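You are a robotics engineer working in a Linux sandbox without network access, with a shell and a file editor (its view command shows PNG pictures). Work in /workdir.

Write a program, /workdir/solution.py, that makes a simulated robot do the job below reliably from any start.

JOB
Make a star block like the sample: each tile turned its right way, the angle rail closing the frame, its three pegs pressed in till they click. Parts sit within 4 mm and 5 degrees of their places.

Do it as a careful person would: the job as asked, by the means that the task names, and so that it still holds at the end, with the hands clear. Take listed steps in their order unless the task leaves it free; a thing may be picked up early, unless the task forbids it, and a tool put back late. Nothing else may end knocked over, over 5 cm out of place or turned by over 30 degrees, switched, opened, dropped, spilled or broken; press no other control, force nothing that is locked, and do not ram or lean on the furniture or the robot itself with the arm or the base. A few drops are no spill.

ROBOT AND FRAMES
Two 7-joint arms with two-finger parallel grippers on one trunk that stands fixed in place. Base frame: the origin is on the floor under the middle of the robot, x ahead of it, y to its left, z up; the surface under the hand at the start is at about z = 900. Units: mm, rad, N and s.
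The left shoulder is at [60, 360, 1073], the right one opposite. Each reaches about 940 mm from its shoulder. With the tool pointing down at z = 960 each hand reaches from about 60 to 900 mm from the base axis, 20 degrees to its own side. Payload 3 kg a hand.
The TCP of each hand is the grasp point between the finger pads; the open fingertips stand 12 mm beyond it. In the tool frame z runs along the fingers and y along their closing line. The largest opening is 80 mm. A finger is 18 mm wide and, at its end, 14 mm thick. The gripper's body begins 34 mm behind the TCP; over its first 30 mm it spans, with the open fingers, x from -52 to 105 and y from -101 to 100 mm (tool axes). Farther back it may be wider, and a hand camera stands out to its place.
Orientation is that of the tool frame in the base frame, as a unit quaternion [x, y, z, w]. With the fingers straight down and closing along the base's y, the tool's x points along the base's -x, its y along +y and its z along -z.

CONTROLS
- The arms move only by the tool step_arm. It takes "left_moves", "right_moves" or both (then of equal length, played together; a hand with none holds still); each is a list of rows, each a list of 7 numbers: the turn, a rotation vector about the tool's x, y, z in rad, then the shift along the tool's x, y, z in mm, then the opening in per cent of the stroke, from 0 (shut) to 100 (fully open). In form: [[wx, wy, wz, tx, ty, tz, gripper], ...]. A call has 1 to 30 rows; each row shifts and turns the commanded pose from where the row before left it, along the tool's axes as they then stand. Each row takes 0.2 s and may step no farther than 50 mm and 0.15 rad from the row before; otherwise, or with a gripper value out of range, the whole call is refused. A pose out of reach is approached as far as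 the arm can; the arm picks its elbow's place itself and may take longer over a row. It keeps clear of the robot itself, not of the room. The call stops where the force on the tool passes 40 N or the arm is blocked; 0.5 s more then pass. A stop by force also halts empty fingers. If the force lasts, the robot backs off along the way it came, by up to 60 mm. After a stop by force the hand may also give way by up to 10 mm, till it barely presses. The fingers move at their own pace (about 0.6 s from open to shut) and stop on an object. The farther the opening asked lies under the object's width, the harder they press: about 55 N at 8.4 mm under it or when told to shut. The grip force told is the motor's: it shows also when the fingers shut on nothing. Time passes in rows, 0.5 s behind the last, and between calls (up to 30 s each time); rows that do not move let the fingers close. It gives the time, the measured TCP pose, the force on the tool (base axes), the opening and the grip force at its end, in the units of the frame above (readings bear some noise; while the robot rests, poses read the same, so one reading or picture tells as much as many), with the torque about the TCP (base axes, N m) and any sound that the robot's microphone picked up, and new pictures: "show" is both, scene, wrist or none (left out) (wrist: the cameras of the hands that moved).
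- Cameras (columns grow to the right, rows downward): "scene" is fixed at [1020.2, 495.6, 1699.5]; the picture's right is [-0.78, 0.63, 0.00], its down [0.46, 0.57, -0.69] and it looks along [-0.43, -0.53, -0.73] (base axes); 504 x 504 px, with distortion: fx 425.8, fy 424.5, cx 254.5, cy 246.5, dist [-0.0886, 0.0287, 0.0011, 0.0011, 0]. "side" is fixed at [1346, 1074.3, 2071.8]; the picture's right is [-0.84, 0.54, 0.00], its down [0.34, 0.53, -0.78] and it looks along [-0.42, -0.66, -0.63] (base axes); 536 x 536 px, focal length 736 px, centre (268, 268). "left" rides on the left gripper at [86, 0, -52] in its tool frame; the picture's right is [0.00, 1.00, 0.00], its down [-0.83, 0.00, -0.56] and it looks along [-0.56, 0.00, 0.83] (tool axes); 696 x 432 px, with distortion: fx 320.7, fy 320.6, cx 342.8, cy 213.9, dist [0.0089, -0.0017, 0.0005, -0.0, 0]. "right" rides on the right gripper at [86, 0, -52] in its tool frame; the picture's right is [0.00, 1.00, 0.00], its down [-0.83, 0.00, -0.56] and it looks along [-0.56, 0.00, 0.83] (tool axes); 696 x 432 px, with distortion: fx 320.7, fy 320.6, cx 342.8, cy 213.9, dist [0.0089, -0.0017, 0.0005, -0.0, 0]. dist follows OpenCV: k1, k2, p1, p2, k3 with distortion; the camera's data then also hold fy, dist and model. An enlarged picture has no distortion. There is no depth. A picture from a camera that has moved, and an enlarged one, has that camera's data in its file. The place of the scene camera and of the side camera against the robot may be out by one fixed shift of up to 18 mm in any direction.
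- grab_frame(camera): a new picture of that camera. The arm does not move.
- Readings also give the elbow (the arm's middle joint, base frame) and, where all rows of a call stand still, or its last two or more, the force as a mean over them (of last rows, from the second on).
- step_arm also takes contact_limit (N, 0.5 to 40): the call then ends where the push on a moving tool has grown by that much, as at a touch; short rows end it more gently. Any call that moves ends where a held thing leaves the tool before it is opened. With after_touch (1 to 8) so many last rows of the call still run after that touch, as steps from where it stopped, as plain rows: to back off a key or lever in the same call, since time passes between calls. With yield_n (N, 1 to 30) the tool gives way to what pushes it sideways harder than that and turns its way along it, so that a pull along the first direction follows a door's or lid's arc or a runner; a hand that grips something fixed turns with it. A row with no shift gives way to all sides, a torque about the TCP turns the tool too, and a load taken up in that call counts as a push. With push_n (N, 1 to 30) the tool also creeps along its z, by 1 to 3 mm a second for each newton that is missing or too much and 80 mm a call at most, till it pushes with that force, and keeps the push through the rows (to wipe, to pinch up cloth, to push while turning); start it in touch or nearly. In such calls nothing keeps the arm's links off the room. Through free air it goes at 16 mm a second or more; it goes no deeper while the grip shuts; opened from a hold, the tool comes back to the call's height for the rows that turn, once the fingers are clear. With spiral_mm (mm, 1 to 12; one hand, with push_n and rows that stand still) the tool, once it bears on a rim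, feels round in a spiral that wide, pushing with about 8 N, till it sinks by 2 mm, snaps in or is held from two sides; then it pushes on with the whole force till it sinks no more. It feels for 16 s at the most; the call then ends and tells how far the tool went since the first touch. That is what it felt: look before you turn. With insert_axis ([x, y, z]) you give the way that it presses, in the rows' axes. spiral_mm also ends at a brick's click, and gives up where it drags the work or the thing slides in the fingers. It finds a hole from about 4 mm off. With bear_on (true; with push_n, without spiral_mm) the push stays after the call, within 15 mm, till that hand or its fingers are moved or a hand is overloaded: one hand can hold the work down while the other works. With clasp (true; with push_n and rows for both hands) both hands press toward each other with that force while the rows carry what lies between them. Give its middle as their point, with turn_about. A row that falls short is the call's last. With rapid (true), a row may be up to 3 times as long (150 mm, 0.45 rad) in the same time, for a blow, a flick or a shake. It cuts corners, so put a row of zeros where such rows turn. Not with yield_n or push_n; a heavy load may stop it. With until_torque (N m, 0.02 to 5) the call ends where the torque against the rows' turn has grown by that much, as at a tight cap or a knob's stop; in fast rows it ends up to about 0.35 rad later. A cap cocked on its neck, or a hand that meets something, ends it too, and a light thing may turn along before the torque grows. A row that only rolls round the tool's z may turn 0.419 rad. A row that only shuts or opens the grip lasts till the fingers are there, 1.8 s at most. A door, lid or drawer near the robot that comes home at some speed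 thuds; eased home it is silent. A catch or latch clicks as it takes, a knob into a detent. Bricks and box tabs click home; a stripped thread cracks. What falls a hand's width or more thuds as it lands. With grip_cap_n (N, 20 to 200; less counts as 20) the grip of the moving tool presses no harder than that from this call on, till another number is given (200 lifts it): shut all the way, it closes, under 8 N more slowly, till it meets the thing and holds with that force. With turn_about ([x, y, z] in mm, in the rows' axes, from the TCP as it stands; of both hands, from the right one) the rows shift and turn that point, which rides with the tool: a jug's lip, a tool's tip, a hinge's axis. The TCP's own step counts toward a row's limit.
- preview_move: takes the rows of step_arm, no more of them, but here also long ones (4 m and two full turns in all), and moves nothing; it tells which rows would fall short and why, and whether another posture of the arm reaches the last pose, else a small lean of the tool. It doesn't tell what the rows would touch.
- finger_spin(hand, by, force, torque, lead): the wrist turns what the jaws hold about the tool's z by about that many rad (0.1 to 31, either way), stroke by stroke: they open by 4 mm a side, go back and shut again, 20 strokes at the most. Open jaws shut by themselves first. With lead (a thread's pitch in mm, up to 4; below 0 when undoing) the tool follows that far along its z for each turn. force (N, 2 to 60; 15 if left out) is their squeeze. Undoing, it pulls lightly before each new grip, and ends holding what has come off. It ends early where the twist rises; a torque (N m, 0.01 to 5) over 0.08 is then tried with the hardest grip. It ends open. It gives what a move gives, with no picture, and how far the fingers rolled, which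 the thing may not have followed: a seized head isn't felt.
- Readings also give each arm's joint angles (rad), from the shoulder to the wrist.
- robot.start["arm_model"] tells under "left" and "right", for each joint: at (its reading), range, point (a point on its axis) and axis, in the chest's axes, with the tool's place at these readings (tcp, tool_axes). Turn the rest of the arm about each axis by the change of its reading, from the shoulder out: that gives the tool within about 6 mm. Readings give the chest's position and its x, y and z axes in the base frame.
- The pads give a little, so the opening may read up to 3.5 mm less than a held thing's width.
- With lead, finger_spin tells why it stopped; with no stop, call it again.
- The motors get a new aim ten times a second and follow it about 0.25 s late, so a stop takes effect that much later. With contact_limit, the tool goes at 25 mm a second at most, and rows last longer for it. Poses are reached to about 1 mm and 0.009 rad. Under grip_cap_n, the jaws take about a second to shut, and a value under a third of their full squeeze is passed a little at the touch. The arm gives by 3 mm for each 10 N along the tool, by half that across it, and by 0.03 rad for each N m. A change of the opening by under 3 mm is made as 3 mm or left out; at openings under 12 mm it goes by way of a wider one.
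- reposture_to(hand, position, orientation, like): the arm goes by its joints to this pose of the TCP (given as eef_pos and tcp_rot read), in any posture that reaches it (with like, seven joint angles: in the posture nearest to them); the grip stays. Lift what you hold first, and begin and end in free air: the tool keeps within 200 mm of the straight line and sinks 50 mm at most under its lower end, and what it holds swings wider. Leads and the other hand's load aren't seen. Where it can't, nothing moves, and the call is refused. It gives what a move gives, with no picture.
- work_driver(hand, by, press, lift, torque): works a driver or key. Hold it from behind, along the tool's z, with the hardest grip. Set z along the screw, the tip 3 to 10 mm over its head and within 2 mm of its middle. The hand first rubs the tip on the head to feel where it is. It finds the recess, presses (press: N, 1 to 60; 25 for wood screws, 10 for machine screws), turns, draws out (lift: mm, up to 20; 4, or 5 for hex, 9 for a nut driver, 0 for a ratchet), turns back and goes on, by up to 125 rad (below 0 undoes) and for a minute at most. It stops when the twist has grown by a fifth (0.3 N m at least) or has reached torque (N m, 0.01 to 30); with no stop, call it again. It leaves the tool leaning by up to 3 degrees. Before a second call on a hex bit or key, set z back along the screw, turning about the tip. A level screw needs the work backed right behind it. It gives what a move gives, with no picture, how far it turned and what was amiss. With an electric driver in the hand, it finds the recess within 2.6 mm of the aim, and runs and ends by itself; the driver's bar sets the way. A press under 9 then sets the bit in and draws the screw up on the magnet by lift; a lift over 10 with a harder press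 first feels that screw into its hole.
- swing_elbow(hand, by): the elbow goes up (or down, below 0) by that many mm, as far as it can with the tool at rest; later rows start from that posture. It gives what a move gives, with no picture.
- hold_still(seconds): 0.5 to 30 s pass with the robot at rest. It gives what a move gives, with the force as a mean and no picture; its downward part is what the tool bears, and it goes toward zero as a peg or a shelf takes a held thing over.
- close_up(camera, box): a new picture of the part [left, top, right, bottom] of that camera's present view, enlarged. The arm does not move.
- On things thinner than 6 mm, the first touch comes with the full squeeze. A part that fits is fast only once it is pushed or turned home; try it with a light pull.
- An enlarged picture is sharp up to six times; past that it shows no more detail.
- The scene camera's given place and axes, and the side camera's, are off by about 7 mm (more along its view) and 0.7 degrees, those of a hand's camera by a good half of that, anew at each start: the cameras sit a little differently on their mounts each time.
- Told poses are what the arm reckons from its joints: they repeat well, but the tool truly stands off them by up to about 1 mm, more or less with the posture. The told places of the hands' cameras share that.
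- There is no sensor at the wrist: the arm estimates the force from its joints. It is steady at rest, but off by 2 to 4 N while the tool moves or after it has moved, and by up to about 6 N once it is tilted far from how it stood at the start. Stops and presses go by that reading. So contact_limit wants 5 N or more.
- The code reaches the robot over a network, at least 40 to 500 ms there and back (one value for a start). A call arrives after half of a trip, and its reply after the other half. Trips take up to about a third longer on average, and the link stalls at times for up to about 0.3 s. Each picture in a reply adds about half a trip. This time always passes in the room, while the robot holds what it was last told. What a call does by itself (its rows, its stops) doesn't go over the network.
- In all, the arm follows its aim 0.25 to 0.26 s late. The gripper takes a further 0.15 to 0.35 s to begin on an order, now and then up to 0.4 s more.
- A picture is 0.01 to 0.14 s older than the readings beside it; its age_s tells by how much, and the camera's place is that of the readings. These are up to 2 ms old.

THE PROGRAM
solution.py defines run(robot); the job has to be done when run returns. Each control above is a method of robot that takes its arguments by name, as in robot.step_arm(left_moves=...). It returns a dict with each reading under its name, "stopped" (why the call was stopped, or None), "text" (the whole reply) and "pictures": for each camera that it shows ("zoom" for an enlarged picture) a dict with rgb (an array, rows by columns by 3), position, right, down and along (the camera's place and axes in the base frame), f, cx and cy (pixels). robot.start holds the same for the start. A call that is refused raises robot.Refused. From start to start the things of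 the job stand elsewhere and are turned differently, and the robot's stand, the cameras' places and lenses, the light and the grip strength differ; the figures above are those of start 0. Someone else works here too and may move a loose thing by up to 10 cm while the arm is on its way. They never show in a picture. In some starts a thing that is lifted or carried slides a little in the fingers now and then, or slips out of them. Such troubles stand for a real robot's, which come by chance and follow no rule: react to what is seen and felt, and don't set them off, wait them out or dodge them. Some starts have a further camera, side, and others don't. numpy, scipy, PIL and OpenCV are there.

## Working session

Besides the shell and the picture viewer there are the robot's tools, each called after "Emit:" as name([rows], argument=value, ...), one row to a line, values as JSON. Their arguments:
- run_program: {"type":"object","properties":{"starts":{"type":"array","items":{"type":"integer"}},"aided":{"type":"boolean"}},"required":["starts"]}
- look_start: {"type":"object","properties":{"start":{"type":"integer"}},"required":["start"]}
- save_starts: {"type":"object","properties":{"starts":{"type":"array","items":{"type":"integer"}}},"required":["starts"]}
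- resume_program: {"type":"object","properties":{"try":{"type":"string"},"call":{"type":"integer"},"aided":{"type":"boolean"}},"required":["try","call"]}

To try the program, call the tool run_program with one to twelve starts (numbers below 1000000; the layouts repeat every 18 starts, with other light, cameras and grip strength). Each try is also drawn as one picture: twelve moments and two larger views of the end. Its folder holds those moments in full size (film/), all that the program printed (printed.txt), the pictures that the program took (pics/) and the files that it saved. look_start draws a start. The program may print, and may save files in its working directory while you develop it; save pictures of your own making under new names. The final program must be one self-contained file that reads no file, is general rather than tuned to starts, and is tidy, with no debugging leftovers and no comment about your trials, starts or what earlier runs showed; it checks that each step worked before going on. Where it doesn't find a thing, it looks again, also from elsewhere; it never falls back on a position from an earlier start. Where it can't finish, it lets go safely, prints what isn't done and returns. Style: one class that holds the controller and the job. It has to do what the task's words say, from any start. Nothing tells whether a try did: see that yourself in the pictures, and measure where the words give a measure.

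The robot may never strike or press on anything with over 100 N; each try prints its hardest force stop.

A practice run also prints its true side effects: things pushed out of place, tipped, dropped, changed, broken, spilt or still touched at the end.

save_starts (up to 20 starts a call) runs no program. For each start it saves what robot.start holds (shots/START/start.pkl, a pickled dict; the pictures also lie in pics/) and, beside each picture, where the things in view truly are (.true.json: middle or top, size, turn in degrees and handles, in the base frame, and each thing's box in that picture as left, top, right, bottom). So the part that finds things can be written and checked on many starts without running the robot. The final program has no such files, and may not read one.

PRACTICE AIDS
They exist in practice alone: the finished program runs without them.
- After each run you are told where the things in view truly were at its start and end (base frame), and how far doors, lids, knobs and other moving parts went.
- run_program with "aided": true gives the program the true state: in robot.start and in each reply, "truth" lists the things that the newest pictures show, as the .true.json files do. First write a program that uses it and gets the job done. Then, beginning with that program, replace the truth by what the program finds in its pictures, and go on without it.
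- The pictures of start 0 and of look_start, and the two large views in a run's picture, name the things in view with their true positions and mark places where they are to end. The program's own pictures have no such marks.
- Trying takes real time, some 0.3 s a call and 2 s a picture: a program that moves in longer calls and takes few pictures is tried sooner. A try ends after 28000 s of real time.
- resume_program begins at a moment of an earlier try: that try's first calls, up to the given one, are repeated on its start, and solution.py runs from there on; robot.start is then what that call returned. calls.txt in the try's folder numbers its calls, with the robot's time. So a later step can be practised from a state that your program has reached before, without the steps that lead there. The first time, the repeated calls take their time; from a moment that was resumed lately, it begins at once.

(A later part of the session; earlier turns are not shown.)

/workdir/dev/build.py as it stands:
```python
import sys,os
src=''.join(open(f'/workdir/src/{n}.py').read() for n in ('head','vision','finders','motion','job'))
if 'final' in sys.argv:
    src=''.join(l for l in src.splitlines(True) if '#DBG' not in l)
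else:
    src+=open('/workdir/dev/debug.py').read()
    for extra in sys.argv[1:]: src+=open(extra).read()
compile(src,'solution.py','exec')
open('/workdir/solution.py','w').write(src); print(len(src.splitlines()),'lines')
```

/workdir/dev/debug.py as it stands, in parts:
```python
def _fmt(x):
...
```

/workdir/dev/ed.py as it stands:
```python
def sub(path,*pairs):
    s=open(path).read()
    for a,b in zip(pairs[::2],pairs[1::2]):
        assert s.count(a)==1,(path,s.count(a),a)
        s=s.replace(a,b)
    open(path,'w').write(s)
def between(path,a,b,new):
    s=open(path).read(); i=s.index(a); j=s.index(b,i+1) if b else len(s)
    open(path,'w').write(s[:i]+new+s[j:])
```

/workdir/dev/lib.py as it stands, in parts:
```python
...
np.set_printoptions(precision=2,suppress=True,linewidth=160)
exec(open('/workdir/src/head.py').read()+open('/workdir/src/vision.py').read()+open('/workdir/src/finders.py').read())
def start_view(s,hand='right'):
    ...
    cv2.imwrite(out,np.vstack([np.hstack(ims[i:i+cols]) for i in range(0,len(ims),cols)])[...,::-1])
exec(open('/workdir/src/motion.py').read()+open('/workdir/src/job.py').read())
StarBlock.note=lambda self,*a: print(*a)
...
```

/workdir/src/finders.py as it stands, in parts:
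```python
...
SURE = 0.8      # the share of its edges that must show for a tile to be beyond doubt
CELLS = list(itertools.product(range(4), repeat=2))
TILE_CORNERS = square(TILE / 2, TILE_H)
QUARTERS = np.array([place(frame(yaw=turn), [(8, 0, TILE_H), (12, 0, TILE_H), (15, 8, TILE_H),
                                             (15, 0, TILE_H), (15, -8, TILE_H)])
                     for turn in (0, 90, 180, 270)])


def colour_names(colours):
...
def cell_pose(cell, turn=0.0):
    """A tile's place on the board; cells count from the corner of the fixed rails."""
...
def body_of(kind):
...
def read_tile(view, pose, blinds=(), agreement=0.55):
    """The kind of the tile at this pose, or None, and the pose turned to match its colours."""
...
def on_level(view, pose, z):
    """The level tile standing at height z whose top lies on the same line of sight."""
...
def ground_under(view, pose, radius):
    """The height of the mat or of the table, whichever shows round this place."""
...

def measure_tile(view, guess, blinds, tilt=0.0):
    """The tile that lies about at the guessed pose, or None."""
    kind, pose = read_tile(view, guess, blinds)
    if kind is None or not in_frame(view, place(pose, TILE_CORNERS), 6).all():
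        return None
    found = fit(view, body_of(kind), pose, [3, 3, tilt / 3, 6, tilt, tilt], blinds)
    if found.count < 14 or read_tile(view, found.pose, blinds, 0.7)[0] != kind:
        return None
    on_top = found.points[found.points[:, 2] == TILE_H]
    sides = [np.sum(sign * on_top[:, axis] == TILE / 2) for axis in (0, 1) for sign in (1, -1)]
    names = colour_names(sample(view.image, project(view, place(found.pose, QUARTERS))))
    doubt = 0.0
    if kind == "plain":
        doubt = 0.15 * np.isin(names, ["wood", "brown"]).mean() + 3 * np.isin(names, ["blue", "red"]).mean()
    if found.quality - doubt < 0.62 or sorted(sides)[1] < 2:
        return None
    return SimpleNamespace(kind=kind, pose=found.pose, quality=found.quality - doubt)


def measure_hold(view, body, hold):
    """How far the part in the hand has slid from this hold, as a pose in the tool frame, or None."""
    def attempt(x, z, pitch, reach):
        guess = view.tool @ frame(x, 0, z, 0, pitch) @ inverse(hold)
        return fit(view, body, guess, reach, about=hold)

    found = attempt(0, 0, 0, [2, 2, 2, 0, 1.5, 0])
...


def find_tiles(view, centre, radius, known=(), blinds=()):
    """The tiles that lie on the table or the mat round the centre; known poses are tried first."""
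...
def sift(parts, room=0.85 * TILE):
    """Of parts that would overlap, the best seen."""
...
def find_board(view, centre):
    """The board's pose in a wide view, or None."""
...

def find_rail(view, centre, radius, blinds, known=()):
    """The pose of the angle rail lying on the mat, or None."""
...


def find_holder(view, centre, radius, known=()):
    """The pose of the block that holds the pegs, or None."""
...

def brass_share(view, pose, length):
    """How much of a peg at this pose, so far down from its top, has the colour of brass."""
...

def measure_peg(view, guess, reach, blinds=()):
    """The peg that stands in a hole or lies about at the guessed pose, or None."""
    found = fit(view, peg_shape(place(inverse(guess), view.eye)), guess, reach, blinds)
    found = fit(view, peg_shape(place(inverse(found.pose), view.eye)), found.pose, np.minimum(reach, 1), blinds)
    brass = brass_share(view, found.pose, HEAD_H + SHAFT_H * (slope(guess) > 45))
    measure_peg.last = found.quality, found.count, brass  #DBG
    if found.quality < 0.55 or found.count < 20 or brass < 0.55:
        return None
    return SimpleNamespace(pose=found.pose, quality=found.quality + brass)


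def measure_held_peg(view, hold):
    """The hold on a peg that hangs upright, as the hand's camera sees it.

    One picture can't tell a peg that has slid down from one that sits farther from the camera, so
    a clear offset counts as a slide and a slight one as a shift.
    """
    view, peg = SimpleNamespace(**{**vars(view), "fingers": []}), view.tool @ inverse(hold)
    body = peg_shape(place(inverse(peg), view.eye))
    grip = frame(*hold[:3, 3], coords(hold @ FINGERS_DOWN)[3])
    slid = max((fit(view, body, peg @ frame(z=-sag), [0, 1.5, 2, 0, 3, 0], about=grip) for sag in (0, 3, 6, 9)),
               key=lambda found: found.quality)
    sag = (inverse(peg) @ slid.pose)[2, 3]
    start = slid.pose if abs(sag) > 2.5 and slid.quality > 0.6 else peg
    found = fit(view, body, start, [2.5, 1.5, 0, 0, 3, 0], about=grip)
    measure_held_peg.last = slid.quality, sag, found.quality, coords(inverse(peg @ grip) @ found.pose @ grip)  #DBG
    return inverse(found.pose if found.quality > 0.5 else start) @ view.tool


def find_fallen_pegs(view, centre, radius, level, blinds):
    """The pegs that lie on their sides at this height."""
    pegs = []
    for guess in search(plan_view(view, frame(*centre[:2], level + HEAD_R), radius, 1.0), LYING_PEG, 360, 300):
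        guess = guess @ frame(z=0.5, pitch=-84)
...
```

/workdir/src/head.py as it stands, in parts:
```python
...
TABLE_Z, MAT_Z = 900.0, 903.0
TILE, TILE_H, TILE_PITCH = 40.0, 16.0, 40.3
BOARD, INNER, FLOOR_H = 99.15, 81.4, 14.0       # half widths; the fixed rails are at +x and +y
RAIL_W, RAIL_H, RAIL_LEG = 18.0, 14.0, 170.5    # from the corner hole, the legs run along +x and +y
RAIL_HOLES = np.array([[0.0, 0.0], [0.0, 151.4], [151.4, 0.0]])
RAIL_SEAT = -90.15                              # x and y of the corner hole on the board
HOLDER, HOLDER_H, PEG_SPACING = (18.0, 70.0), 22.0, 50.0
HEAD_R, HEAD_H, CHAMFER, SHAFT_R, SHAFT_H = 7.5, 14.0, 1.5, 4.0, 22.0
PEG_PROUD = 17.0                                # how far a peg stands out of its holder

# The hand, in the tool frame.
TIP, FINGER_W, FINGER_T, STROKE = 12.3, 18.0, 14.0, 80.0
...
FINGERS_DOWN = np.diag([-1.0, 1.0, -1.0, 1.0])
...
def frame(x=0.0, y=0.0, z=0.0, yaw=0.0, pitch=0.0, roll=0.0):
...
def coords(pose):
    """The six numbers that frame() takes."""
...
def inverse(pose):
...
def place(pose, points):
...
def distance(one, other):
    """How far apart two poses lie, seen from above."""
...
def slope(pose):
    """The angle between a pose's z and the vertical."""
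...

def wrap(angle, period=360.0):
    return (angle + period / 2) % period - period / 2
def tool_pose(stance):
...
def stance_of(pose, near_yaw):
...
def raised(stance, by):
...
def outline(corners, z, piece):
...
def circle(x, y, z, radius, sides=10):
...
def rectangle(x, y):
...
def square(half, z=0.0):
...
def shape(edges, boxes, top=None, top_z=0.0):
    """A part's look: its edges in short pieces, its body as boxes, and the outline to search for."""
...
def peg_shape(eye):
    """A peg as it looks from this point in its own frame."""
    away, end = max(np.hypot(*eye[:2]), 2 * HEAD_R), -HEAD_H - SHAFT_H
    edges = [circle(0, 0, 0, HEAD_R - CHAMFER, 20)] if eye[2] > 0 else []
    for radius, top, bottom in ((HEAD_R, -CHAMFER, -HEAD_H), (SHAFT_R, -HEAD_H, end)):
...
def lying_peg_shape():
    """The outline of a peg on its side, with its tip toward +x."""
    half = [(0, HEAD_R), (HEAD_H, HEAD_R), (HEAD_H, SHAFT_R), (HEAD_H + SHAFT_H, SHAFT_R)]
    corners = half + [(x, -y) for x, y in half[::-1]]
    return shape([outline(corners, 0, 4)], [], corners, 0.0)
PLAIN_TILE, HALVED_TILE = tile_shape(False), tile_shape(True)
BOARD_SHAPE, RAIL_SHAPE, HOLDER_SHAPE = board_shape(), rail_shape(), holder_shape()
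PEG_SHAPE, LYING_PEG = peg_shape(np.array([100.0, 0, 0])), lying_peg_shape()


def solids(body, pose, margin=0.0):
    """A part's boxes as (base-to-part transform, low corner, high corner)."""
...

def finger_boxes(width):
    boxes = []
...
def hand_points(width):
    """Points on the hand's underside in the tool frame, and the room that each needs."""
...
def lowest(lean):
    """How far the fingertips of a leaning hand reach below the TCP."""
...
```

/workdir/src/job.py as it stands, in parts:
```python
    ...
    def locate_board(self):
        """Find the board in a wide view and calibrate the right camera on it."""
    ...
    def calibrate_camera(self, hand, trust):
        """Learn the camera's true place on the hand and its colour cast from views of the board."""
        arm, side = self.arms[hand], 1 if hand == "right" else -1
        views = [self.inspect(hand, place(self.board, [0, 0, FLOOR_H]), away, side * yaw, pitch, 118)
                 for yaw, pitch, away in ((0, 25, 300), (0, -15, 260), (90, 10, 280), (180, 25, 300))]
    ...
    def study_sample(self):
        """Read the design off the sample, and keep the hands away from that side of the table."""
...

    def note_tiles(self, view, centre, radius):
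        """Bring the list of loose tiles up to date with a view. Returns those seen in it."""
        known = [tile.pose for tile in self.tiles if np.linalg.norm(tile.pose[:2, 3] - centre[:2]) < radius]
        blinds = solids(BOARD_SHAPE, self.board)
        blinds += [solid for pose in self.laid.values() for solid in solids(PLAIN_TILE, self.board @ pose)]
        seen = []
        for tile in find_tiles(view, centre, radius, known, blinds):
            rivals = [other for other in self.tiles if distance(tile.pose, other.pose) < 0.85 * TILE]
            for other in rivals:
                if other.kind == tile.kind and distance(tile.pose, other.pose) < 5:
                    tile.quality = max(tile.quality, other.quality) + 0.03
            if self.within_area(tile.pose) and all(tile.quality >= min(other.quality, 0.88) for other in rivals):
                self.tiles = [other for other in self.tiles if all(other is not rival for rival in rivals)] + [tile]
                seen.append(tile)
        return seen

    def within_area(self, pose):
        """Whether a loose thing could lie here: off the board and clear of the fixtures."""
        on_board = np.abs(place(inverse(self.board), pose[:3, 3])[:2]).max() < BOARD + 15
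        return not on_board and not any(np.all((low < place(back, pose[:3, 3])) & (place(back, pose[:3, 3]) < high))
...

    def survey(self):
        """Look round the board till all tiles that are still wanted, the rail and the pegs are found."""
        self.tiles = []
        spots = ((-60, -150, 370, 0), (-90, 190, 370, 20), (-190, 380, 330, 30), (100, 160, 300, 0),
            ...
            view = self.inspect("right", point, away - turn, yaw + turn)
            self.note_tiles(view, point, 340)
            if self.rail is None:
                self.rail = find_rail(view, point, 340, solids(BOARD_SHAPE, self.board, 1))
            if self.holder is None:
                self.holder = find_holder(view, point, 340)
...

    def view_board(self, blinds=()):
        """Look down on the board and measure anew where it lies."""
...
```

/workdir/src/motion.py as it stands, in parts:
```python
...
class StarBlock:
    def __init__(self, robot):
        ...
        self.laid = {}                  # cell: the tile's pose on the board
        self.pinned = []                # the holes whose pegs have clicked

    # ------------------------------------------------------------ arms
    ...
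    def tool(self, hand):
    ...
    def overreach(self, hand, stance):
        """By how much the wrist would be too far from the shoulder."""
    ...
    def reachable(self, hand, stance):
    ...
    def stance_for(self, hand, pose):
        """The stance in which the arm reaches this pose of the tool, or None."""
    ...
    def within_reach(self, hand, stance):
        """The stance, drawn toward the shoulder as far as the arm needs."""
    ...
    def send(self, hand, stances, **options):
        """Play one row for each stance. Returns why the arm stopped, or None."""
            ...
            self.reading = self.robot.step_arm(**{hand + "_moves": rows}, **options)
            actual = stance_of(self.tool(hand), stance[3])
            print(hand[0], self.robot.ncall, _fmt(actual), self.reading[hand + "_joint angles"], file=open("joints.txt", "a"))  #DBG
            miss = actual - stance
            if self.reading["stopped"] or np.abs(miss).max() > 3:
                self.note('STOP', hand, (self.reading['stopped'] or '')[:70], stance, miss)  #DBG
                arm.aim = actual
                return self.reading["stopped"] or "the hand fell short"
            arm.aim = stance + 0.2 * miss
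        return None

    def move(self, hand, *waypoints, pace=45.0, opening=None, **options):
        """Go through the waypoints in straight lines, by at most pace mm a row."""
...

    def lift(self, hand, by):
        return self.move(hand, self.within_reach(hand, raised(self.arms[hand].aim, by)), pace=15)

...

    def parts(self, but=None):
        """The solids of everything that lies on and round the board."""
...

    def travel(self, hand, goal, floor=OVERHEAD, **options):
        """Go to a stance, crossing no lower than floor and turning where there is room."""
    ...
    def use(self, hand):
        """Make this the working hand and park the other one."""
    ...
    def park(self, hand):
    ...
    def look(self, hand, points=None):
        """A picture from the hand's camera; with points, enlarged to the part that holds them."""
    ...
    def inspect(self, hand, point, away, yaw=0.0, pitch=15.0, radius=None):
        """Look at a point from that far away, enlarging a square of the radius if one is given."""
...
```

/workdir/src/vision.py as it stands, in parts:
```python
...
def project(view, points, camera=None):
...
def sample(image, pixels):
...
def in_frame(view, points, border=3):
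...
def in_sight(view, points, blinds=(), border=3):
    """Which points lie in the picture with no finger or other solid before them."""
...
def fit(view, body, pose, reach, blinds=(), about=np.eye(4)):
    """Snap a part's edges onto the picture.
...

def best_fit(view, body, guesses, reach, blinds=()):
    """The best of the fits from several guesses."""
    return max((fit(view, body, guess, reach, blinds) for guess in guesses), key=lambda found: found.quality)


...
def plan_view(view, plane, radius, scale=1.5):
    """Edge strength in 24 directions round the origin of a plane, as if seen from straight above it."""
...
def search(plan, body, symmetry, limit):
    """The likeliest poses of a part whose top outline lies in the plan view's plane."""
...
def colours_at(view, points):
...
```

View /workdir/dev/a.png

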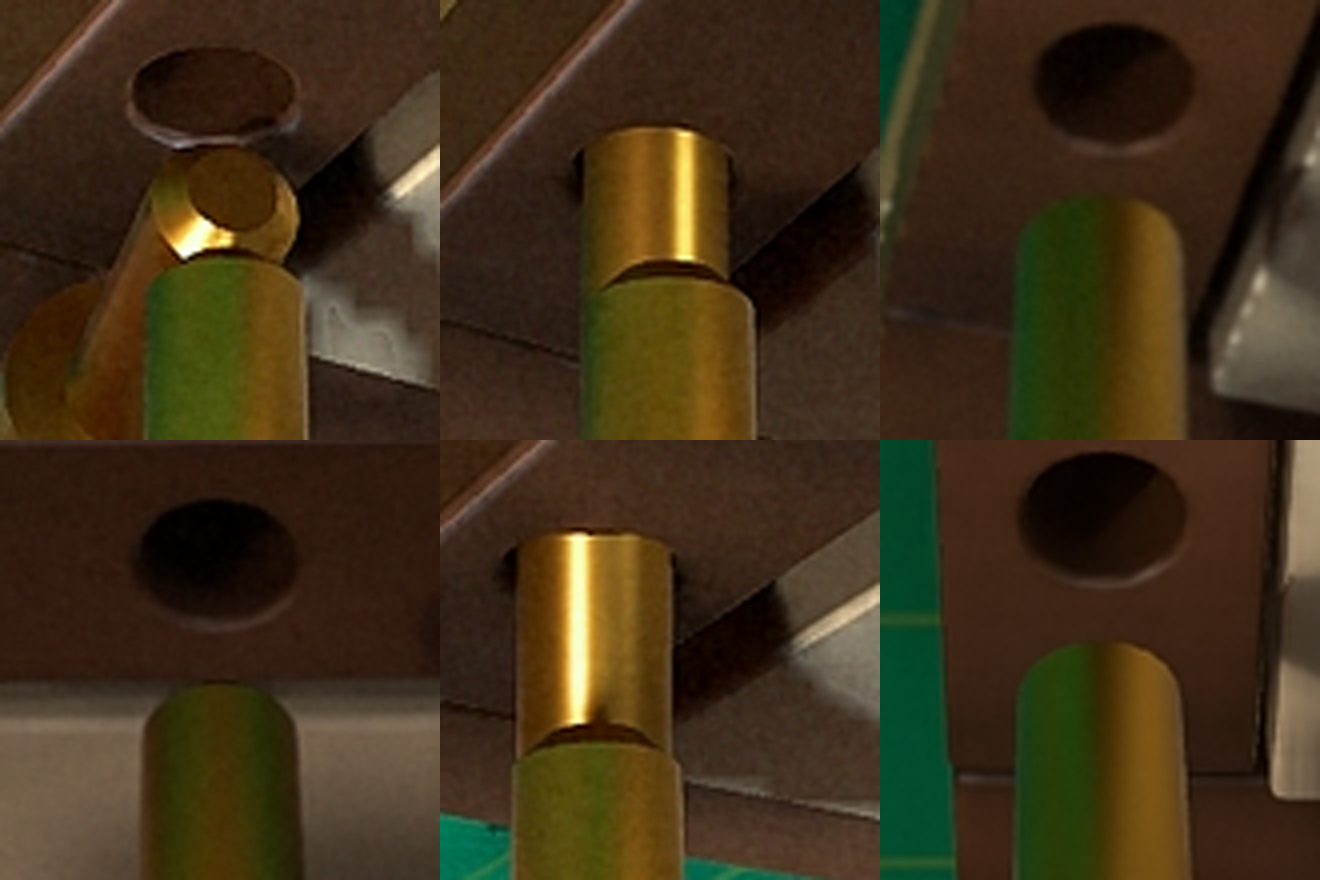

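```bash
cd /workdir && cp -r src src_015 && grep -h " take .* None" runs/015_*/log.txt | cut -c1-150; cat > dev/e1.py <<'E'
exec(open('dev/ed.py').read())
sub('src/head.py',
'''PEG_PROUD = 17.0                                # how far a peg stands out of its holder
''','''PEG_H, PEG_PROUD = HEAD_H + SHAFT_H, 17.0       # its length, and how far it stands out of its holder
LEVELS = (MAT_Z, MAT_Z + FLOOR_H, MAT_Z + FLOOR_H + TILE_H)     # where a dropped thing may come to lie
''',
'''    away, end = max(np.hypot(*eye[:2]), 2 * HEAD_R), -HEAD_H - SHAFT_H
''','''    away, end = max(np.hypot(*eye[:2]), 2 * HEAD_R), CHAMFER - PEG_H
''',
'''    half = [(0, HEAD_R), (HEAD_H, HEAD_R), (HEAD_H, SHAFT_R), (HEAD_H + SHAFT_H, SHAFT_R)]
''','''    half = [(0, HEAD_R), (HEAD_H, HEAD_R), (HEAD_H, SHAFT_R), (PEG_H, SHAFT_R)]
''',
'''PEG_SHAPE, LYING_PEG = peg_shape(np.array([100.0, 0, 0])), lying_peg_shape()
''','''PEG_SHAPE, LYING_PEG = peg_shape(np.array([100.0, 0, 0])), lying_peg_shape()
HOLE_SHAPE = shape([circle(0, 0, 0, 4.5, 16)], [])
''',
'''def wrap(angle''','''def shifted(pose, by):
    return frame(*by) @ pose


def wrap(angle''',
'''def finger_boxes(width):''','''def inside(points, boxes):
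    """Whether any of the points lies in any of the solids."""
    return any(np.all((low < local) & (local < high), -1).any()
               for back, low, high in boxes for local in [place(back, points)])


def finger_boxes(width):''')
sub('src/vision.py',
'''def best_fit(view, body, guesses, reach, blinds=()):
    """The best of the fits from several guesses."""
    return max((fit(view, body, guess, reach, blinds) for guess in guesses), key=lambda found: found.quality)
''','''def best_fit(view, body, guesses, reach, blinds=(), about=np.eye(4), bias=0.0):
    """The best of the fits from several guesses; the first one wins unless it is worse by the bias."""
    fits = [fit(view, body, guess, reach, blinds, about) for guess in guesses]
    best = max(fits, key=lambda found: found.quality)
    return best if best.quality > fits[0].quality + bias else fits[0]
''')
between('src/finders.py','def measure_tile(','def measure_hold(','''def fit_tile(view, kind, guess, blinds, tilt=0.0):
    """The tile of this kind whose outline shows about at the guessed pose, or None."""
    found = fit(view, body_of(kind), guess, [3, 3, tilt / 3, 6, tilt, tilt], blinds)
    if found.count < 14 or found.quality < 0.62:
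        return None
    on_top = found.points[found.points[:, 2] == TILE_H]
    sides = [np.sum(sign * on_top[:, axis] == TILE / 2) for axis in (0, 1) for sign in (1, -1)]
    return SimpleNamespace(kind=kind, pose=found.pose, quality=found.quality) if sorted(sides)[1] > 1 else None


def measure_tile(view, guess, blinds, tilt=0.0):
    """The tile that lies about at the guessed pose, told by its colours, or None."""
    kind, pose = read_tile(view, guess, blinds)
    if kind is None or not in_frame(view, place(pose, TILE_CORNERS), 6).all():
        return None
    tile = fit_tile(view, kind, pose, blinds, tilt)
    if tile is None or read_tile(view, tile.pose, blinds, 0.7)[0] != kind:
        return None
    if kind == "plain":
        names = colour_names(sample(view.image, project(view, place(tile.pose, QUARTERS))))
        tile.quality -= 0.15 * np.isin(names, ["wood", "brown"]).mean() + 3 * np.isin(names, ["blue", "red"]).mean()
    return tile if tile.quality > 0.62 else None


def measure_stray(view, guess, blinds):
    """The tile about at the guessed pose, at whatever height and slope it lies, or None."""
    rough = fit(view, PLAIN_TILE, guess, [3, 3, 8, 4, 6, 6], blinds)
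    tile = measure_tile(view, rough.pose, blinds, 6) if rough.quality > 0.5 else None
    if tile is None or slope(tile.pose) > 9:
        return tile
    level = min(ground_under(view, tile.pose, 34), *LEVELS[1:], key=lambda z: abs(z - tile.pose[2, 3]))
    return measure_tile(view, on_level(view, tile.pose, level), blinds)


''')
between('src/finders.py','def find_rail(','def find_holder(','''def landing_planes(centre, height, tilt):
    """The planes in which the top of a dropped thing of this height may lie: level ones, then leaning ones."""
    planes = [frame(*centre[:2], level + height) for level in LEVELS]
    return planes + [frame(*centre[:2], level + height + 8, yaw, tilt)
                     for level in LEVELS[:2] for yaw in range(0, 360, 45)]


def find_strays(view, centre, radius, blinds):
    """The tiles round the centre, whatever they lie on."""
    tiles = []
    for plane in landing_planes(centre, TILE_H, 25):
        for guess in search(plan_view(view, plane, radius), PLAIN_TILE, 90, 40 if slope(plane) < 1 else 10):
            known = any(np.linalg.norm(project(view, place(guess, [0, 0, TILE_H]))
                                       - project(view, place(tile.pose, [0, 0, TILE_H]))) < 6
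                        for tile in tiles if tile.quality > SURE)
            if not known and read_tile(view, guess, blinds)[0]:
                tiles += filter(None, [measure_stray(view, guess, blinds)])
    return tiles


def measure_rail(view, guess, blinds, tilt=0.0):
    """The fit of the rail about at the guessed pose, or None."""
    points = place(guess, [(*np.roll([along, 0], k), RAIL_H) for along in range(15, 140, 8) for k in (0, 1)])
    seen = in_sight(view, points, blinds)
    if seen.mean() < 0.5 or np.mean(colour_names(colours_at(view, points[seen])) == "green") > 0.1:
        return None
    middle = frame(RAIL_LEG / 4, RAIL_LEG / 4, RAIL_H)
    found = fit(view, RAIL_SHAPE, guess, [4, 4, 2 * tilt, 2, tilt, tilt], blinds, middle)
    if tilt:
        found = fit(view, RAIL_SHAPE, found.pose, [2, 2, tilt, 1, tilt / 2, tilt / 2], blinds, middle)
    return found if found.quality > 0.65 and found.count > 40 else None


def find_rail(view, centre, radius, blinds, known=(), dropped=False):
    """The pose of the angle rail, or None. It lies on the mat unless it was dropped."""
    guesses = list(known)
    for plane in landing_planes(centre, RAIL_H, 10)[:None if dropped else 1]:
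        guesses += search(plan_view(view, plane, radius), RAIL_SHAPE, 360, 2 if dropped else 12)
    fits = filter(None, (measure_rail(view, guess, blinds, 5 * dropped) for guess in guesses))
    best = max(fits, key=lambda found: found.count, default=None)
    return best and best.pose


''')
between('src/finders.py','def measure_peg(',None,'''def measure_peg(view, guess, reach, blinds=()):
    """The peg that stands in a hole or lies about at the guessed pose, or None."""
    found = fit(view, peg_shape(place(inverse(guess), view.eye)), guess, reach, blinds)
    found = fit(view, peg_shape(place(inverse(found.pose), view.eye)), found.pose, np.minimum(reach, 1), blinds)
    lying = slope(guess) > 45
    brass = brass_share(view, found.pose, PEG_H if lying else HEAD_H)
    measure_peg.last = found.quality, found.count, brass  #DBG
    if found.quality < 0.55 or found.count < 20 or brass < (0.82 if lying else 0.55):
        return None
    return SimpleNamespace(pose=found.pose, quality=found.quality + brass)


def measure_held_peg(view, hold, level):
    """The pose of a held peg whose tip touches this level."""
    view, peg = SimpleNamespace(**{**vars(view), "fingers": []}), view.tool @ inverse(hold)
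    peg[2, 3] += level - place(peg, [0, 0, -PEG_H])[2]
    tip = frame(0, 0, -PEG_H, coords(hold @ FINGERS_DOWN)[3])
    guesses = [peg @ tip @ frame(x, pitch=pitch) @ inverse(tip) for x in (0, -4, 4) for pitch in (0, -7, 7)]
    found = best_fit(view, peg_shape(place(inverse(peg), view.eye)), guesses, [2.5, 1.5, 0, 0, 3.5, 1.5],
                     about=tip, bias=0.12)
    measure_held_peg.last = found.quality, coords(inverse(view.tool @ inverse(hold) @ tip) @ found.pose @ tip)  #DBG
    return found.pose if found.quality > 0.55 else peg


def find_fallen_pegs(view, centre, radius, level, blinds):
    """The pegs that lie on their sides at this height."""
    pegs = []
    for guess in search(plan_view(view, frame(*centre[:2], level + HEAD_R), radius, 1.0), LYING_PEG, 360, 300):
        guess = guess @ frame(z=0.5, pitch=-84)
        if brass_share(view, guess, PEG_H) > 0.4:
            pegs += filter(None, [measure_peg(view, guess, [0, 3, 3, 0, 4, 8], blinds)])
    return sift(pegs, PEG_H)
''')

sub('src/motion.py',
'''        self.pinned = []                # the holes whose pegs have clicked
''','''        self.pinned = []                # the holes whose pegs are home
        self.origin = None              # the stance and the opening of the last grasp
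        self.lost = None                # the point near which a part has got away
''',
'''            if self.reading["stopped"] or np.abs(miss).max() > 3:
''','''            astray = np.abs(miss).max() > 3
            if self.reading["stopped"] or (astray and "contact_limit" not in options):
''',
'''            arm.aim = stance + 0.2 * miss
''','''            arm.aim = stance if astray else stance + 0.2 * miss
''',
'''            print(hand[0], self.robot.ncall, _fmt(actual), self.reading[hand + "_joint angles"], file=open("joints.txt", "a"))  #DBG
''','',
'''    def lift(self, hand, by):
''','''    def position(self, hand):
        return self.tool(hand)[:3, 3]

    def lift(self, hand, by):
''')
E
python3 dev/e1.py && python3 dev/build.py
```

```text
  291 p38 c171 take right red [671.4 -396.1 919.3 -88.3 0.0 0.0] None None
  278 p35 c148 take right red [622.4 -496.1 919.3 91.9 0.0 0.0] None None
  192 p27 c101 take right plain [646.2 -446.3 919.3 -95.0 0.0 0.0] None None
  243 p33 c137 take right red [553.1 -267.4 916.3 11.2 0.0 0.0] None None
  101 p18 c46 take right plain [622.4 54.6 919.3 89.0 0.0 0.0] None None
1593 lines
```

```bash
cd /workdir && cat > dev/e2.py <<'E'
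exec(open('dev/ed.py').read())
between('src/motion.py','    def parts(self','    def travel(','''    def parts(self, *but):
        """The solids of everything that lies on and round the board, but for the parts at these poses."""
        bodies = [(PLAIN_TILE, tile.pose) for tile in self.tiles if tile.quality > SURE]
        bodies += [(BOARD_SHAPE, self.board), (RAIL_SHAPE, self.rail), (HOLDER_SHAPE, self.holder)]
        bodies += [(PEG_SHAPE, self.peg_pose(hole)) for hole in self.pinned]
        return self.laid_solids() + [solid for body, pose in bodies for solid in solids(body, pose)
                                     ] if False else self.laid_solids() + [
            solid for body, pose in bodies if pose is not None and not listed(pose, but)
            for solid in solids(body, pose)]

    def laid_solids(self, *but):
        return [solid for cell, pose in self.laid.items() if cell not in but
                for solid in solids(PLAIN_TILE, self.board @ pose)]

    def clearance(self, stance, opening, *but):
        """The spare room of a hand that comes down to this stance."""
        points, needs = hand_points(opening)
        points = place(tool_pose(stance), points)
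        gaps = points[:, 2] - TABLE_Z + 1
        for back, low, high in self.parts(*but) + self.fixtures:
            local = place(back, points)
            gaps = np.minimum(gaps, np.maximum((local - high).max(1), (low - local)[:, :2].max(1)))
        return (gaps - needs).min()

''')
sub('src/motion.py','''        return self.laid_solids() + [solid for body, pose in bodies for solid in solids(body, pose)
                                     ] if False else self.laid_solids() + [
            solid for body, pose in bodies if pose is not None and not listed(pose, but)
            for solid in solids(body, pose)]
''','''        bodies = [(body, pose) for body, pose in bodies if not listed(pose, [None, *but])]
        return self.laid_solids() + [solid for body, pose in bodies for solid in solids(body, pose)]
''',
'''        self.pinned = []                # the holes whose pegs are home
''','''        self.fallen = []                # pegs that lie about
        self.pinned = []                # the holes whose pegs are home
        self.clicks = 0                 # how many clicks were heard
''',
'''            actual = stance_of(self.tool(hand), stance[3])
''','''            self.clicks += any(sound in str(self.reading.get("heard")) for sound in ("snap", "click"))
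            actual = stance_of(self.tool(hand), stance[3])
''')
sub('src/head.py','''def wrap(angle''','''def listed(thing, things):
    return any(thing is other for other in things)


def wrap(angle''')

between('src/job.py','    def note_tiles(','    def survey(','''    def note_tiles(self, view, centre, radius):
        """Bring the list of loose tiles up to date with a view. Returns those seen in it."""
        known = [tile.pose for tile in self.tiles if np.linalg.norm(tile.pose[:2, 3] - centre[:2]) < radius]
        seen = []
        for tile in find_tiles(view, centre, radius, known, solids(BOARD_SHAPE, self.board) + self.laid_solids()):
            rivals = [other for other in self.tiles if distance(tile.pose, other.pose) < 0.85 * TILE]
            for other in rivals:
                if other.kind == tile.kind and distance(tile.pose, other.pose) < 5:
                    tile.quality = max(tile.quality, other.quality) + 0.03
            possible = not self.on_board(tile.pose, 15) and not inside(tile.pose[:3, 3], self.fixtures)
            if possible and all(tile.quality >= min(other.quality, 0.88) for other in rivals):
                self.tiles = [other for other in self.tiles if not listed(other, rivals)] + [tile]
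                seen.append(tile)
        return seen

    def on_board(self, pose, margin=TILE / 2):
        return np.abs(place(inverse(self.board), pose[:3, 3])[:2]).max() < BOARD + margin

''')
between('src/job.py','    def view_board(',None,open('dev/new_job.py').read())
E
cat > dev/new_job.py <<'E'
    def view_board(self, blinds=()):
        """Look down on the board and measure anew where it lies."""
        for away, yaw in ((250, 0), (300, 60), (340, 0)):
            view = self.inspect(self.hand, place(self.board, [0, 0, FLOOR_H]), away, yaw, 20, away / 2)
            if self.track_board(view, 6, blinds):
                return view
            if away > 250:
                moved = find_board(self.look(self.hand), self.board[:3, 3])
                self.board = self.board if moved is None else moved
        raise RuntimeError("I have lost sight of the board")

    def track_board(self, view, reach, blinds):
        """Follow the board if it has slid by up to reach. Returns whether it shows in the view."""
        found = fit(view, BOARD_SHAPE, self.board, [reach, reach, 0, reach / 2, 0, 0],
                    [*self.parts(self.board), *blinds])
        self.note("board", found.quality, coords(inverse(self.board) @ found.pose)[[0, 1, 3]])  #DBG
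        if found.quality > 0.55:
            self.board = found.pose
        return found.quality > 0.55

    def retrace(self):
        """Views along the last carry, from where the load was missed back to where it was taken."""
        missed, self.lost = self.lost[:2], None
        back = self.origin.stance[:2] - missed
        length = max(np.linalg.norm(back), 1.0)
        for (away, yaw), run in itertools.product(((270, 0), (310, 70)), np.arange(40, length + 150, 150)):
            point = np.r_[missed + back * min(run / length, 1), LEVELS[1]]
            yield self.inspect(self.hand, point, away, yaw, 25, away / 2), point

    # ------------------------------------------------------------ handling

    def way_to(self, hand, part, hold, width, cost):
        """The way to take a part with this hold (the tool's pose in the part's frame), or None."""
        stance = self.stance_for(hand, part.pose @ hold)
        opening = stance is not None and self.widest_opening(stance, part.pose, width)
        if not opening:
            return None
        return SimpleNamespace(hand=hand, part=part, hold=hold, stance=stance, width=width, opening=opening,
                               cost=cost + (width + 18 - opening) / 3)

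    def widest_opening(self, stance, pose, width):
        """The widest opening with which the hand has room round the part at this pose, or None."""
        openings = [width + spare for spare in (18, 12, 8, 5)]
        return next((opening for opening in openings if self.clearance(stance, opening, pose) > 0.5), None)

    def approach(self, way, away):
        """Bring the hand that far from its hold, where its camera sees the part. Returns whether it is there."""
        self.use(way.hand)
        stance = stance_of(tool_pose(way.stance) @ frame(z=-away), way.stance[3])
        return not self.travel(way.hand, stance, opening=way.width + 18)

    def grasp(self, way, pose, up=(0, 0, 1)):
        """Come down round the part, now seen at this pose, close on it and lift. Returns whether it is held."""
        hand, stance = way.hand, stance_of(pose @ way.hold, way.stance[3])
        opening = self.widest_opening(stance, pose, way.width) or way.opening
        self.origin = SimpleNamespace(stance=stance, opening=opening)
        self.move(hand, self.within_reach(hand, stance + np.r_[20 * np.array(up), 0, 0, 0]), opening=opening)
        stopped = self.move(hand, stance, contact_limit=10)
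        held = not stopped and 0.65 * way.width < self.grip(hand, 0) < way.width + 2.5
        self.note("  grasp", opening, bool(stopped), self.reading[hand + "_width"], self.reading[hand + "_grip_force"])  #DBG
        if not held:
            self.grip(hand, opening)
            self.lost = stance[:3]
        self.lift(hand, 25)
        return held and self.loaded(hand)

    def loaded(self, hand):
        """Whether the shut fingers still have something between them. If not, note where it was missed."""
        if self.reading["stopped"]:
            self.grip(hand, 0)
        if self.reading[hand + "_width"] < 4:
            self.note("SLIP", self.arms[hand].aim)  #DBG
            self.lost = self.position(hand)
        return self.reading[hand + "_width"] >= 4

    def check_hold(self, hand, body, hold):
        """The hold as it now is, or None if the part has slipped out."""
        if not self.loaded(hand):
            return None
        slide = measure_hold(self.look(hand), body, hold)
        self.note("  hold", *measure_hold.last)  #DBG
        if slide is None:
            return hold
        x, _, z, _, pitch, _ = coords(slide)
        return hold @ inverse(frame(x, 0, z, 0, pitch * (abs(pitch) > 1.5)))

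    def set_down(self, hand, stance, opening, aside=np.zeros(3), early=6):
        """Lower the load beside its place, slide it over by aside, let go and lift the hand.

        Returns False, without letting go, if the load slips out or touches more than early mm too high.
        """
        beside = stance - np.r_[aside, 0, 0, 0]
        self.move(hand, self.within_reach(hand, raised(beside, 22)))
        if not self.loaded(hand):
            return False
        self.move(hand, raised(beside, 1.5), raised(stance, 1.5), raised(stance, 0.3), contact_limit=8)
        self.note("  down", stance_of(self.tool(hand), stance[3]) - stance, self.reading[hand + "_ft_force"])  #DBG
        down = self.loaded(hand) and self.position(hand)[2] < stance[2] + early
        if down:
            self.grip(hand, opening)
        self.lift(hand, 26)
        return down

    def put_back(self):
        """Return whatever is in the hand to where it was taken."""
        hand = self.hand
        if self.arms[hand].opening == 0 and self.reading[hand + "_width"] >= 4:
            self.note("put back")  #DBG
            self.travel(hand, self.within_reach(hand, raised(self.origin.stance, 45)))
            self.set_down(hand, self.origin.stance, self.origin.opening, early=np.inf)
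            self.lost = self.position(hand)

    def find_room(self, ways, rest, usable):
        """One of the ways and a free place to which it can bring its part so that it is usable, or None.

        rest is the part's pose on the ground, in the frame of that place.
        """
        spots = [spot for spot in self.vacated if not inside(place(spot, FOOTPRINT), self.parts())]
        spots.sort(key=lambda spot: distance(spot, self.board @ frame(-200, -50)))
        for way in sorted(ways, key=lambda way: way.cost + (way.hand == "left"))[:12]:
            heading = coords(way.part.pose @ inverse(rest))[3]
            for spot, turn in itertools.product(spots[:6], (0, 45, -45, 90, -90, 135, -135, 180)):
                moved = SimpleNamespace(**{**vars(way.part), "pose": frame(*spot[:3, 3], heading + turn) @ rest})
                stance = self.stance_for(way.hand, moved.pose @ way.hold)
                if stance is not None and self.clearance(stance, way.width + 8) > 2 and usable(moved):
                    self.note("fetch", way.hand, way.stance, stance)  #DBG
                    way.moved, way.landing = moved, stance
                    return way
        return None

    def carry_off(self, way):
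        """Bring the held part to the free place that was found for it. Returns whether it lies there."""
        self.travel(way.hand, self.within_reach(way.hand, raised(way.landing, 35)))
        return self.loaded(way.hand) and self.set_down(way.hand, way.landing, way.width + 8, early=np.inf)

    def push(self, point, ahead, run, *but):
        """With the flank of the shut fingers, push over the last run mm up to the point.

        The point's height is that of the fingertips.
        """
        hand, heading = self.hand, np.degrees(np.arctan2(ahead[1], ahead[0]))
        tips = np.array([(x, y, z) for x, y in rectangle(FINGER_W / 2, FINGER_T) for z in (TIP, TIP - 8)])
        options = []
        for lean, yaw in itertools.product((0, 5, -5, 10, -10, 15, -15, 20, -20), (-90, 90)):
            for pitch, roll in ((lean, 0), (0, lean)):
                pose = tool_pose([0, 0, 0, heading + yaw, pitch, roll])
                corners = place(pose, tips)
                pose[:3, 3] = point - (corners @ ahead).max() * ahead - [0, 0, corners[:, 2].min()]
                end = self.stance_for(hand, pose)
                if end is not None:
                    options.append((abs(lean) + abs(end[3] - self.arms[hand].aim[3]) / 30, len(options), end))
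        for _, _, end in sorted(options):
            start = end - np.r_[run * ahead, 0, 0, 0]
            if min(self.clearance(stance, 0, *but) for stance in (start, end - np.r_[4 * ahead, 0, 0, 0])) < 0:
                continue
            self.travel(hand, raised(start, 20), floor=start[2] + 20, opening=0)
            stopped = self.move(hand, start, contact_limit=8) or self.move(hand, end, contact_limit=12)
            self.note("  push", end, bool(stopped), stance_of(self.tool(hand), end[3]) - end, self.reading[hand + "_ft_force"])  #DBG
            back = self.arms[hand].aim - np.r_[3 * ahead, 0, 0, 0]
            self.move(hand, back, self.within_reach(hand, raised(back, 30)))
            return
        self.note("  no push", point, ahead)  #DBG

    def pointing(self, point, *but):
        """A hand and its stance with the shut fingertips on top of the point, or None."""
        for lean, hand, yaw in itertools.product(LEANS, (self.hand, "right"), (0, 90, -90, 180)):
            stance = self.stance_for(hand, tool_pose([*point + [0, 0, lowest(lean)], yaw, lean, 0]))
            if stance is not None and self.clearance(raised(stance, 2), 0, *but) > 0:
                return hand, stance
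        return None

    # ------------------------------------------------------------ the tiles

    def strays(self):
        """The loose tiles that lie on the board or lean on it."""
        return [tile for tile in self.tiles if tile.pose[2, 3] > MAT_Z + 1 and self.on_board(tile.pose)]

    def spot_stray(self, view, centre, radius, kind):
        """The best seen tile of this kind in the view that is neither laid nor listed, or None."""
        fixed = solids(BOARD_SHAPE, self.board) + self.laid_solids()
        known = [tile.pose[:3, 3] for tile in self.tiles if tile.quality > SURE]
        tiles = [tile for tile in find_strays(view, centre, radius, fixed)
                 if tile.kind == kind and not inside(place(tile.pose, TILE_CORE), fixed + self.fixtures)
                 and all(np.linalg.norm(tile.pose[:3, 3] - spot) > 11 for spot in known)]
        self.note("strays", kind, *[np.r_[coords(tile.pose), 100 * tile.quality] for tile in tiles[:4]])  #DBG
        return max(tiles, key=lambda tile: tile.quality, default=None)

    def recover_tile(self, kind):
        """Find the tile that got away and list it, and see that it has not knocked the laid ones."""
        found = []
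        for view, point in self.retrace():
            found += filter(None, [self.spot_stray(view, point, 130, kind)])
            if found and found[-1].quality > SURE:
                break
        self.tiles += sorted(found, key=lambda tile: tile.quality)[-1:]
        self.tidy_tiles()

    def tile_ways(self, hand, tile, sides=(0, 90, 180, 270)):
        """The ways to take a tile by two of its sides or, at odd angles, by two of its corners."""
        ways = []
        for lean, side, height in itertools.product(LEANS, sides, (4.0, 6.5, 9.0)):
            width, back = (TILE, 24) if side % 90 == 0 else (TILE * np.sqrt(2), TIP)
            grip = tool_pose([back * np.sin(np.radians(lean)), 0, height + lowest(lean), 0, lean, 0])
            cost = abs(lean) / 4 + 2 * (height - 4) + (width - TILE) / 2
            ways.append(self.way_to(hand, tile, frame(yaw=side) @ grip, width, cost))
        return list(filter(None, ways))

    def setting(self, hold, cell, turn):
        """Where to set a held tile down: short of its cell, with room for the finger between."""
        goal, strays = cell_pose(cell, turn), [tile.pose for tile in self.strays()]
        axis = int(np.argmax(np.abs((goal @ hold)[:2, 1])))
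        ahead, aside = np.eye(3)[axis], np.eye(3)[1 - axis]
        for gap in (19, 31, 43, 55, 67):
            guided = gap < 35 or cell[1 - axis] == 0
            pose = shifted(goal, -gap * ahead - (0.3 if guided else 1.5) * aside)
            stance = self.stance_for("right", self.board @ pose @ hold)
            if stance is not None and pose[axis, 3] > 16 - BOARD and self.clearance(stance, 44, *strays) > 0:
                return SimpleNamespace(pose=pose, stance=stance, axis=axis, gap=gap,
                                       aside=self.board[:3, :3] @ aside)
        return None

    def direct_way(self, tiles, cell):
        """The best way for the right hand to bring one of the tiles to the cell, or None."""
        kind, turn = self.design[cell]
        best, least = None, np.inf
        for way in sorted((way for tile in tiles for way in self.tile_ways("right", tile)), key=lambda way: way.cost):
            for each in (0, 90, 180, 270) if kind == "plain" else [turn]:
                setting = way.cost < least and self.setting(way.hold, cell, each)
                if setting:
                    cost = way.cost + (setting.gap - 19) / 12 + abs(setting.stance[3] - way.stance[3]) / 200
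                    if cost < least:
                        best, least, way.turn, way.setting = way, cost, each, setting
        return best

    def take_tile(self, way):
        """Look at the tile from close by and pick it up. Returns whether it is in the hand."""
        tile = way.part
        if not self.approach(way, 75):
            return False
        view, grounded = self.look(way.hand), tile.pose[2, 3] < MAT_Z + 1
        seen = self.note_tiles(view, tile.pose[:3, 3], 140) if grounded else []
        self.tiles = [other for other in self.tiles if other is not tile]
        if not grounded:
            seen = list(filter(None, [measure_stray(view, tile.pose, self.parts())]))
            self.tiles += seen
        fresh = next((other for other in seen if other.kind == tile.kind and distance(other.pose, tile.pose) < 10), None)
        self.note("take", way.hand, tile.kind, way.stance, fresh and coords(inverse(tile.pose) @ fresh.pose), fresh and fresh.quality)  #DBG
        if fresh is None:
            self.lost = None if grounded else tile.pose[:3, 3]
            return False
        turn = coords(inverse(fresh.pose) @ tile.pose)[3]
        if tile.kind == "plain":
            fresh.pose = fresh.pose @ frame(yaw=turn - wrap(turn, 90))
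        stance = stance_of(fresh.pose @ way.hold, way.stance[3])
        if (np.abs(stance - way.stance).max() > 20 or self.overreach(way.hand, stance) > 5
                or self.widest_opening(stance, fresh.pose, way.width) is None):
            return False
        self.tiles = [other for other in self.tiles if other is not fresh]
        self.vacated += [fresh.pose] * (grounded and not self.on_board(fresh.pose, 50))
        return self.grasp(way, fresh.pose, fresh.pose[:3, 2])

    def fetch_tile(self, tiles, cell):
        """Move a tile that can't be laid from where it is to a free place. Returns whether there was a way."""
        ways = [way for hand in self.arms for tile in tiles for way in self.tile_ways(hand, tile, range(0, 360, 45))]
        way = self.find_room(ways, np.eye(4), lambda moved: self.direct_way([moved], cell))
        if way is not None and self.take_tile(way) and self.carry_off(way):
            self.tiles.append(way.moved)
        return way is not None

    def drag_tile(self, tile):
        """With the fingertips on its top, pull a hemmed-in tile into the open. Returns whether there was a way."""
        others = self.parts(tile.pose) + self.fixtures
        ground = place(tile.pose, square(TILE / 2))[:, 2].min()
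        touch = self.pointing(place(tile.pose, [0, 0, TILE_H]), tile.pose)
        for run, heading in itertools.product((25, 45, 70) if touch else (), range(0, 360, 30)):
            (hand, start), step = touch, place(frame(yaw=heading), [run, 0, 0])
            end = start + np.r_[step, 0, 0, 0]
            moved = SimpleNamespace(pose=frame(*end[:2], ground, coords(tile.pose)[3]))
            path = [moved.pose] + [shifted(tile.pose, step * k / 5) for k in range(1, 6)]
            if any(inside(place(pose, TILE_RIM), others) for pose in path) or not self.reachable(hand, end):
                continue
            self.tiles = [other for other in self.tiles if other is not tile]
            if self.tile_ways("right", moved):
                self.note("drag", start, step)  #DBG
                self.use(hand)
                self.travel(hand, raised(start, 15), floor=start[2] + 15, opening=0)
                self.move(hand, raised(start, -6), pace=3, contact_limit=5)
                self.move(hand, np.r_[end[:2], self.arms[hand].aim[2:]], pace=4, push_n=6)
                self.lift(hand, 50)
                self.lost = end[:3]
                return True
            self.tiles.append(tile)
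        return False

    def misfit(self, cell, pose):
        """How far a tile at this pose on the board is short of its cell along x and y, and how far askew."""
        kind, turn = self.design[cell]
        return (cell_pose(cell) - pose)[:2, 3], wrap(coords(pose)[3] - turn, 90 if kind == "plain" else 360)

    def sits(self, cell, pose, short_by, askew_by):
        short, askew = self.misfit(cell, pose)
        return short.max() < short_by and abs(askew) < askew_by

    def measure_laid(self, view, cell, pose):
        """The pose on the board of the cell's tile, which lies about at this pose, or None."""
        kind, blinds = self.design[cell][0], solids(BOARD_SHAPE, self.board) + self.laid_solids(cell)
        guesses = [self.board @ pose @ frame(yaw=-share * self.misfit(cell, pose)[1]) for share in (1, 0)]
        rough = best_fit(view, body_of(kind), guesses, [9, 9, 0, 10, 0, 0], blinds)
        tile = fit_tile(view, kind, rough.pose, blinds)
        if tile is None:
            return None
        seen, turned = read_tile(view, tile.pose, blinds, 0.85)
        wrong = seen not in (None, "plain") and (seen != kind or not np.allclose(turned, tile.pose))
        return None if wrong else inverse(self.board) @ tile.pose

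    def push_tile(self, pose, cell, axis, extra=0.5):
        """Push the tile at this pose on the board along one axis into its cell."""
        point = pose[:3, 3] + [0, 0, 4]
        point[axis] = cell_pose(cell)[axis, 3] - TILE / 2 + extra
        run = point[axis] - place(pose, TILE_CORNERS)[:, axis].min() + 5
        self.push(place(self.board, point), self.board[:3, axis], run)

    def seat(self, cell, pose):
        """Check the tile at this pose on the board and nudge it into its cell. Returns whether it is there."""
        for attempt in range(7):
            pose = self.measure_laid(self.view_board(solids(PLAIN_TILE, self.board @ pose, 3)), cell, pose)
            self.note("  seat", cell, *(("NOT SEATED",) if pose is None else self.misfit(cell, pose)))  #DBG
            if pose is None:
                break
            if self.sits(cell, pose, *((1.3, 2) if attempt < 2 else (2.5, 4))):
                self.laid[cell] = pose
                return True
            axis = int(np.argmax(self.misfit(cell, pose)[0]))
            self.push_tile(pose, cell, axis, min(0.4 * (attempt + 2), 2))
            pose[axis, 3] = cell_pose(cell)[axis, 3]
        self.lost = place(self.board, cell_pose(cell)[:3, 3])
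        return False

    def tidy_tiles(self):
        """Measure the laid tiles anew and nudge back those that have left their cells."""
        self.use("right")
        view = self.view_board()
        poses = {cell: self.measure_laid(view, cell, pose) for cell, pose in self.laid.items()}
        for cell, pose in poses.items():
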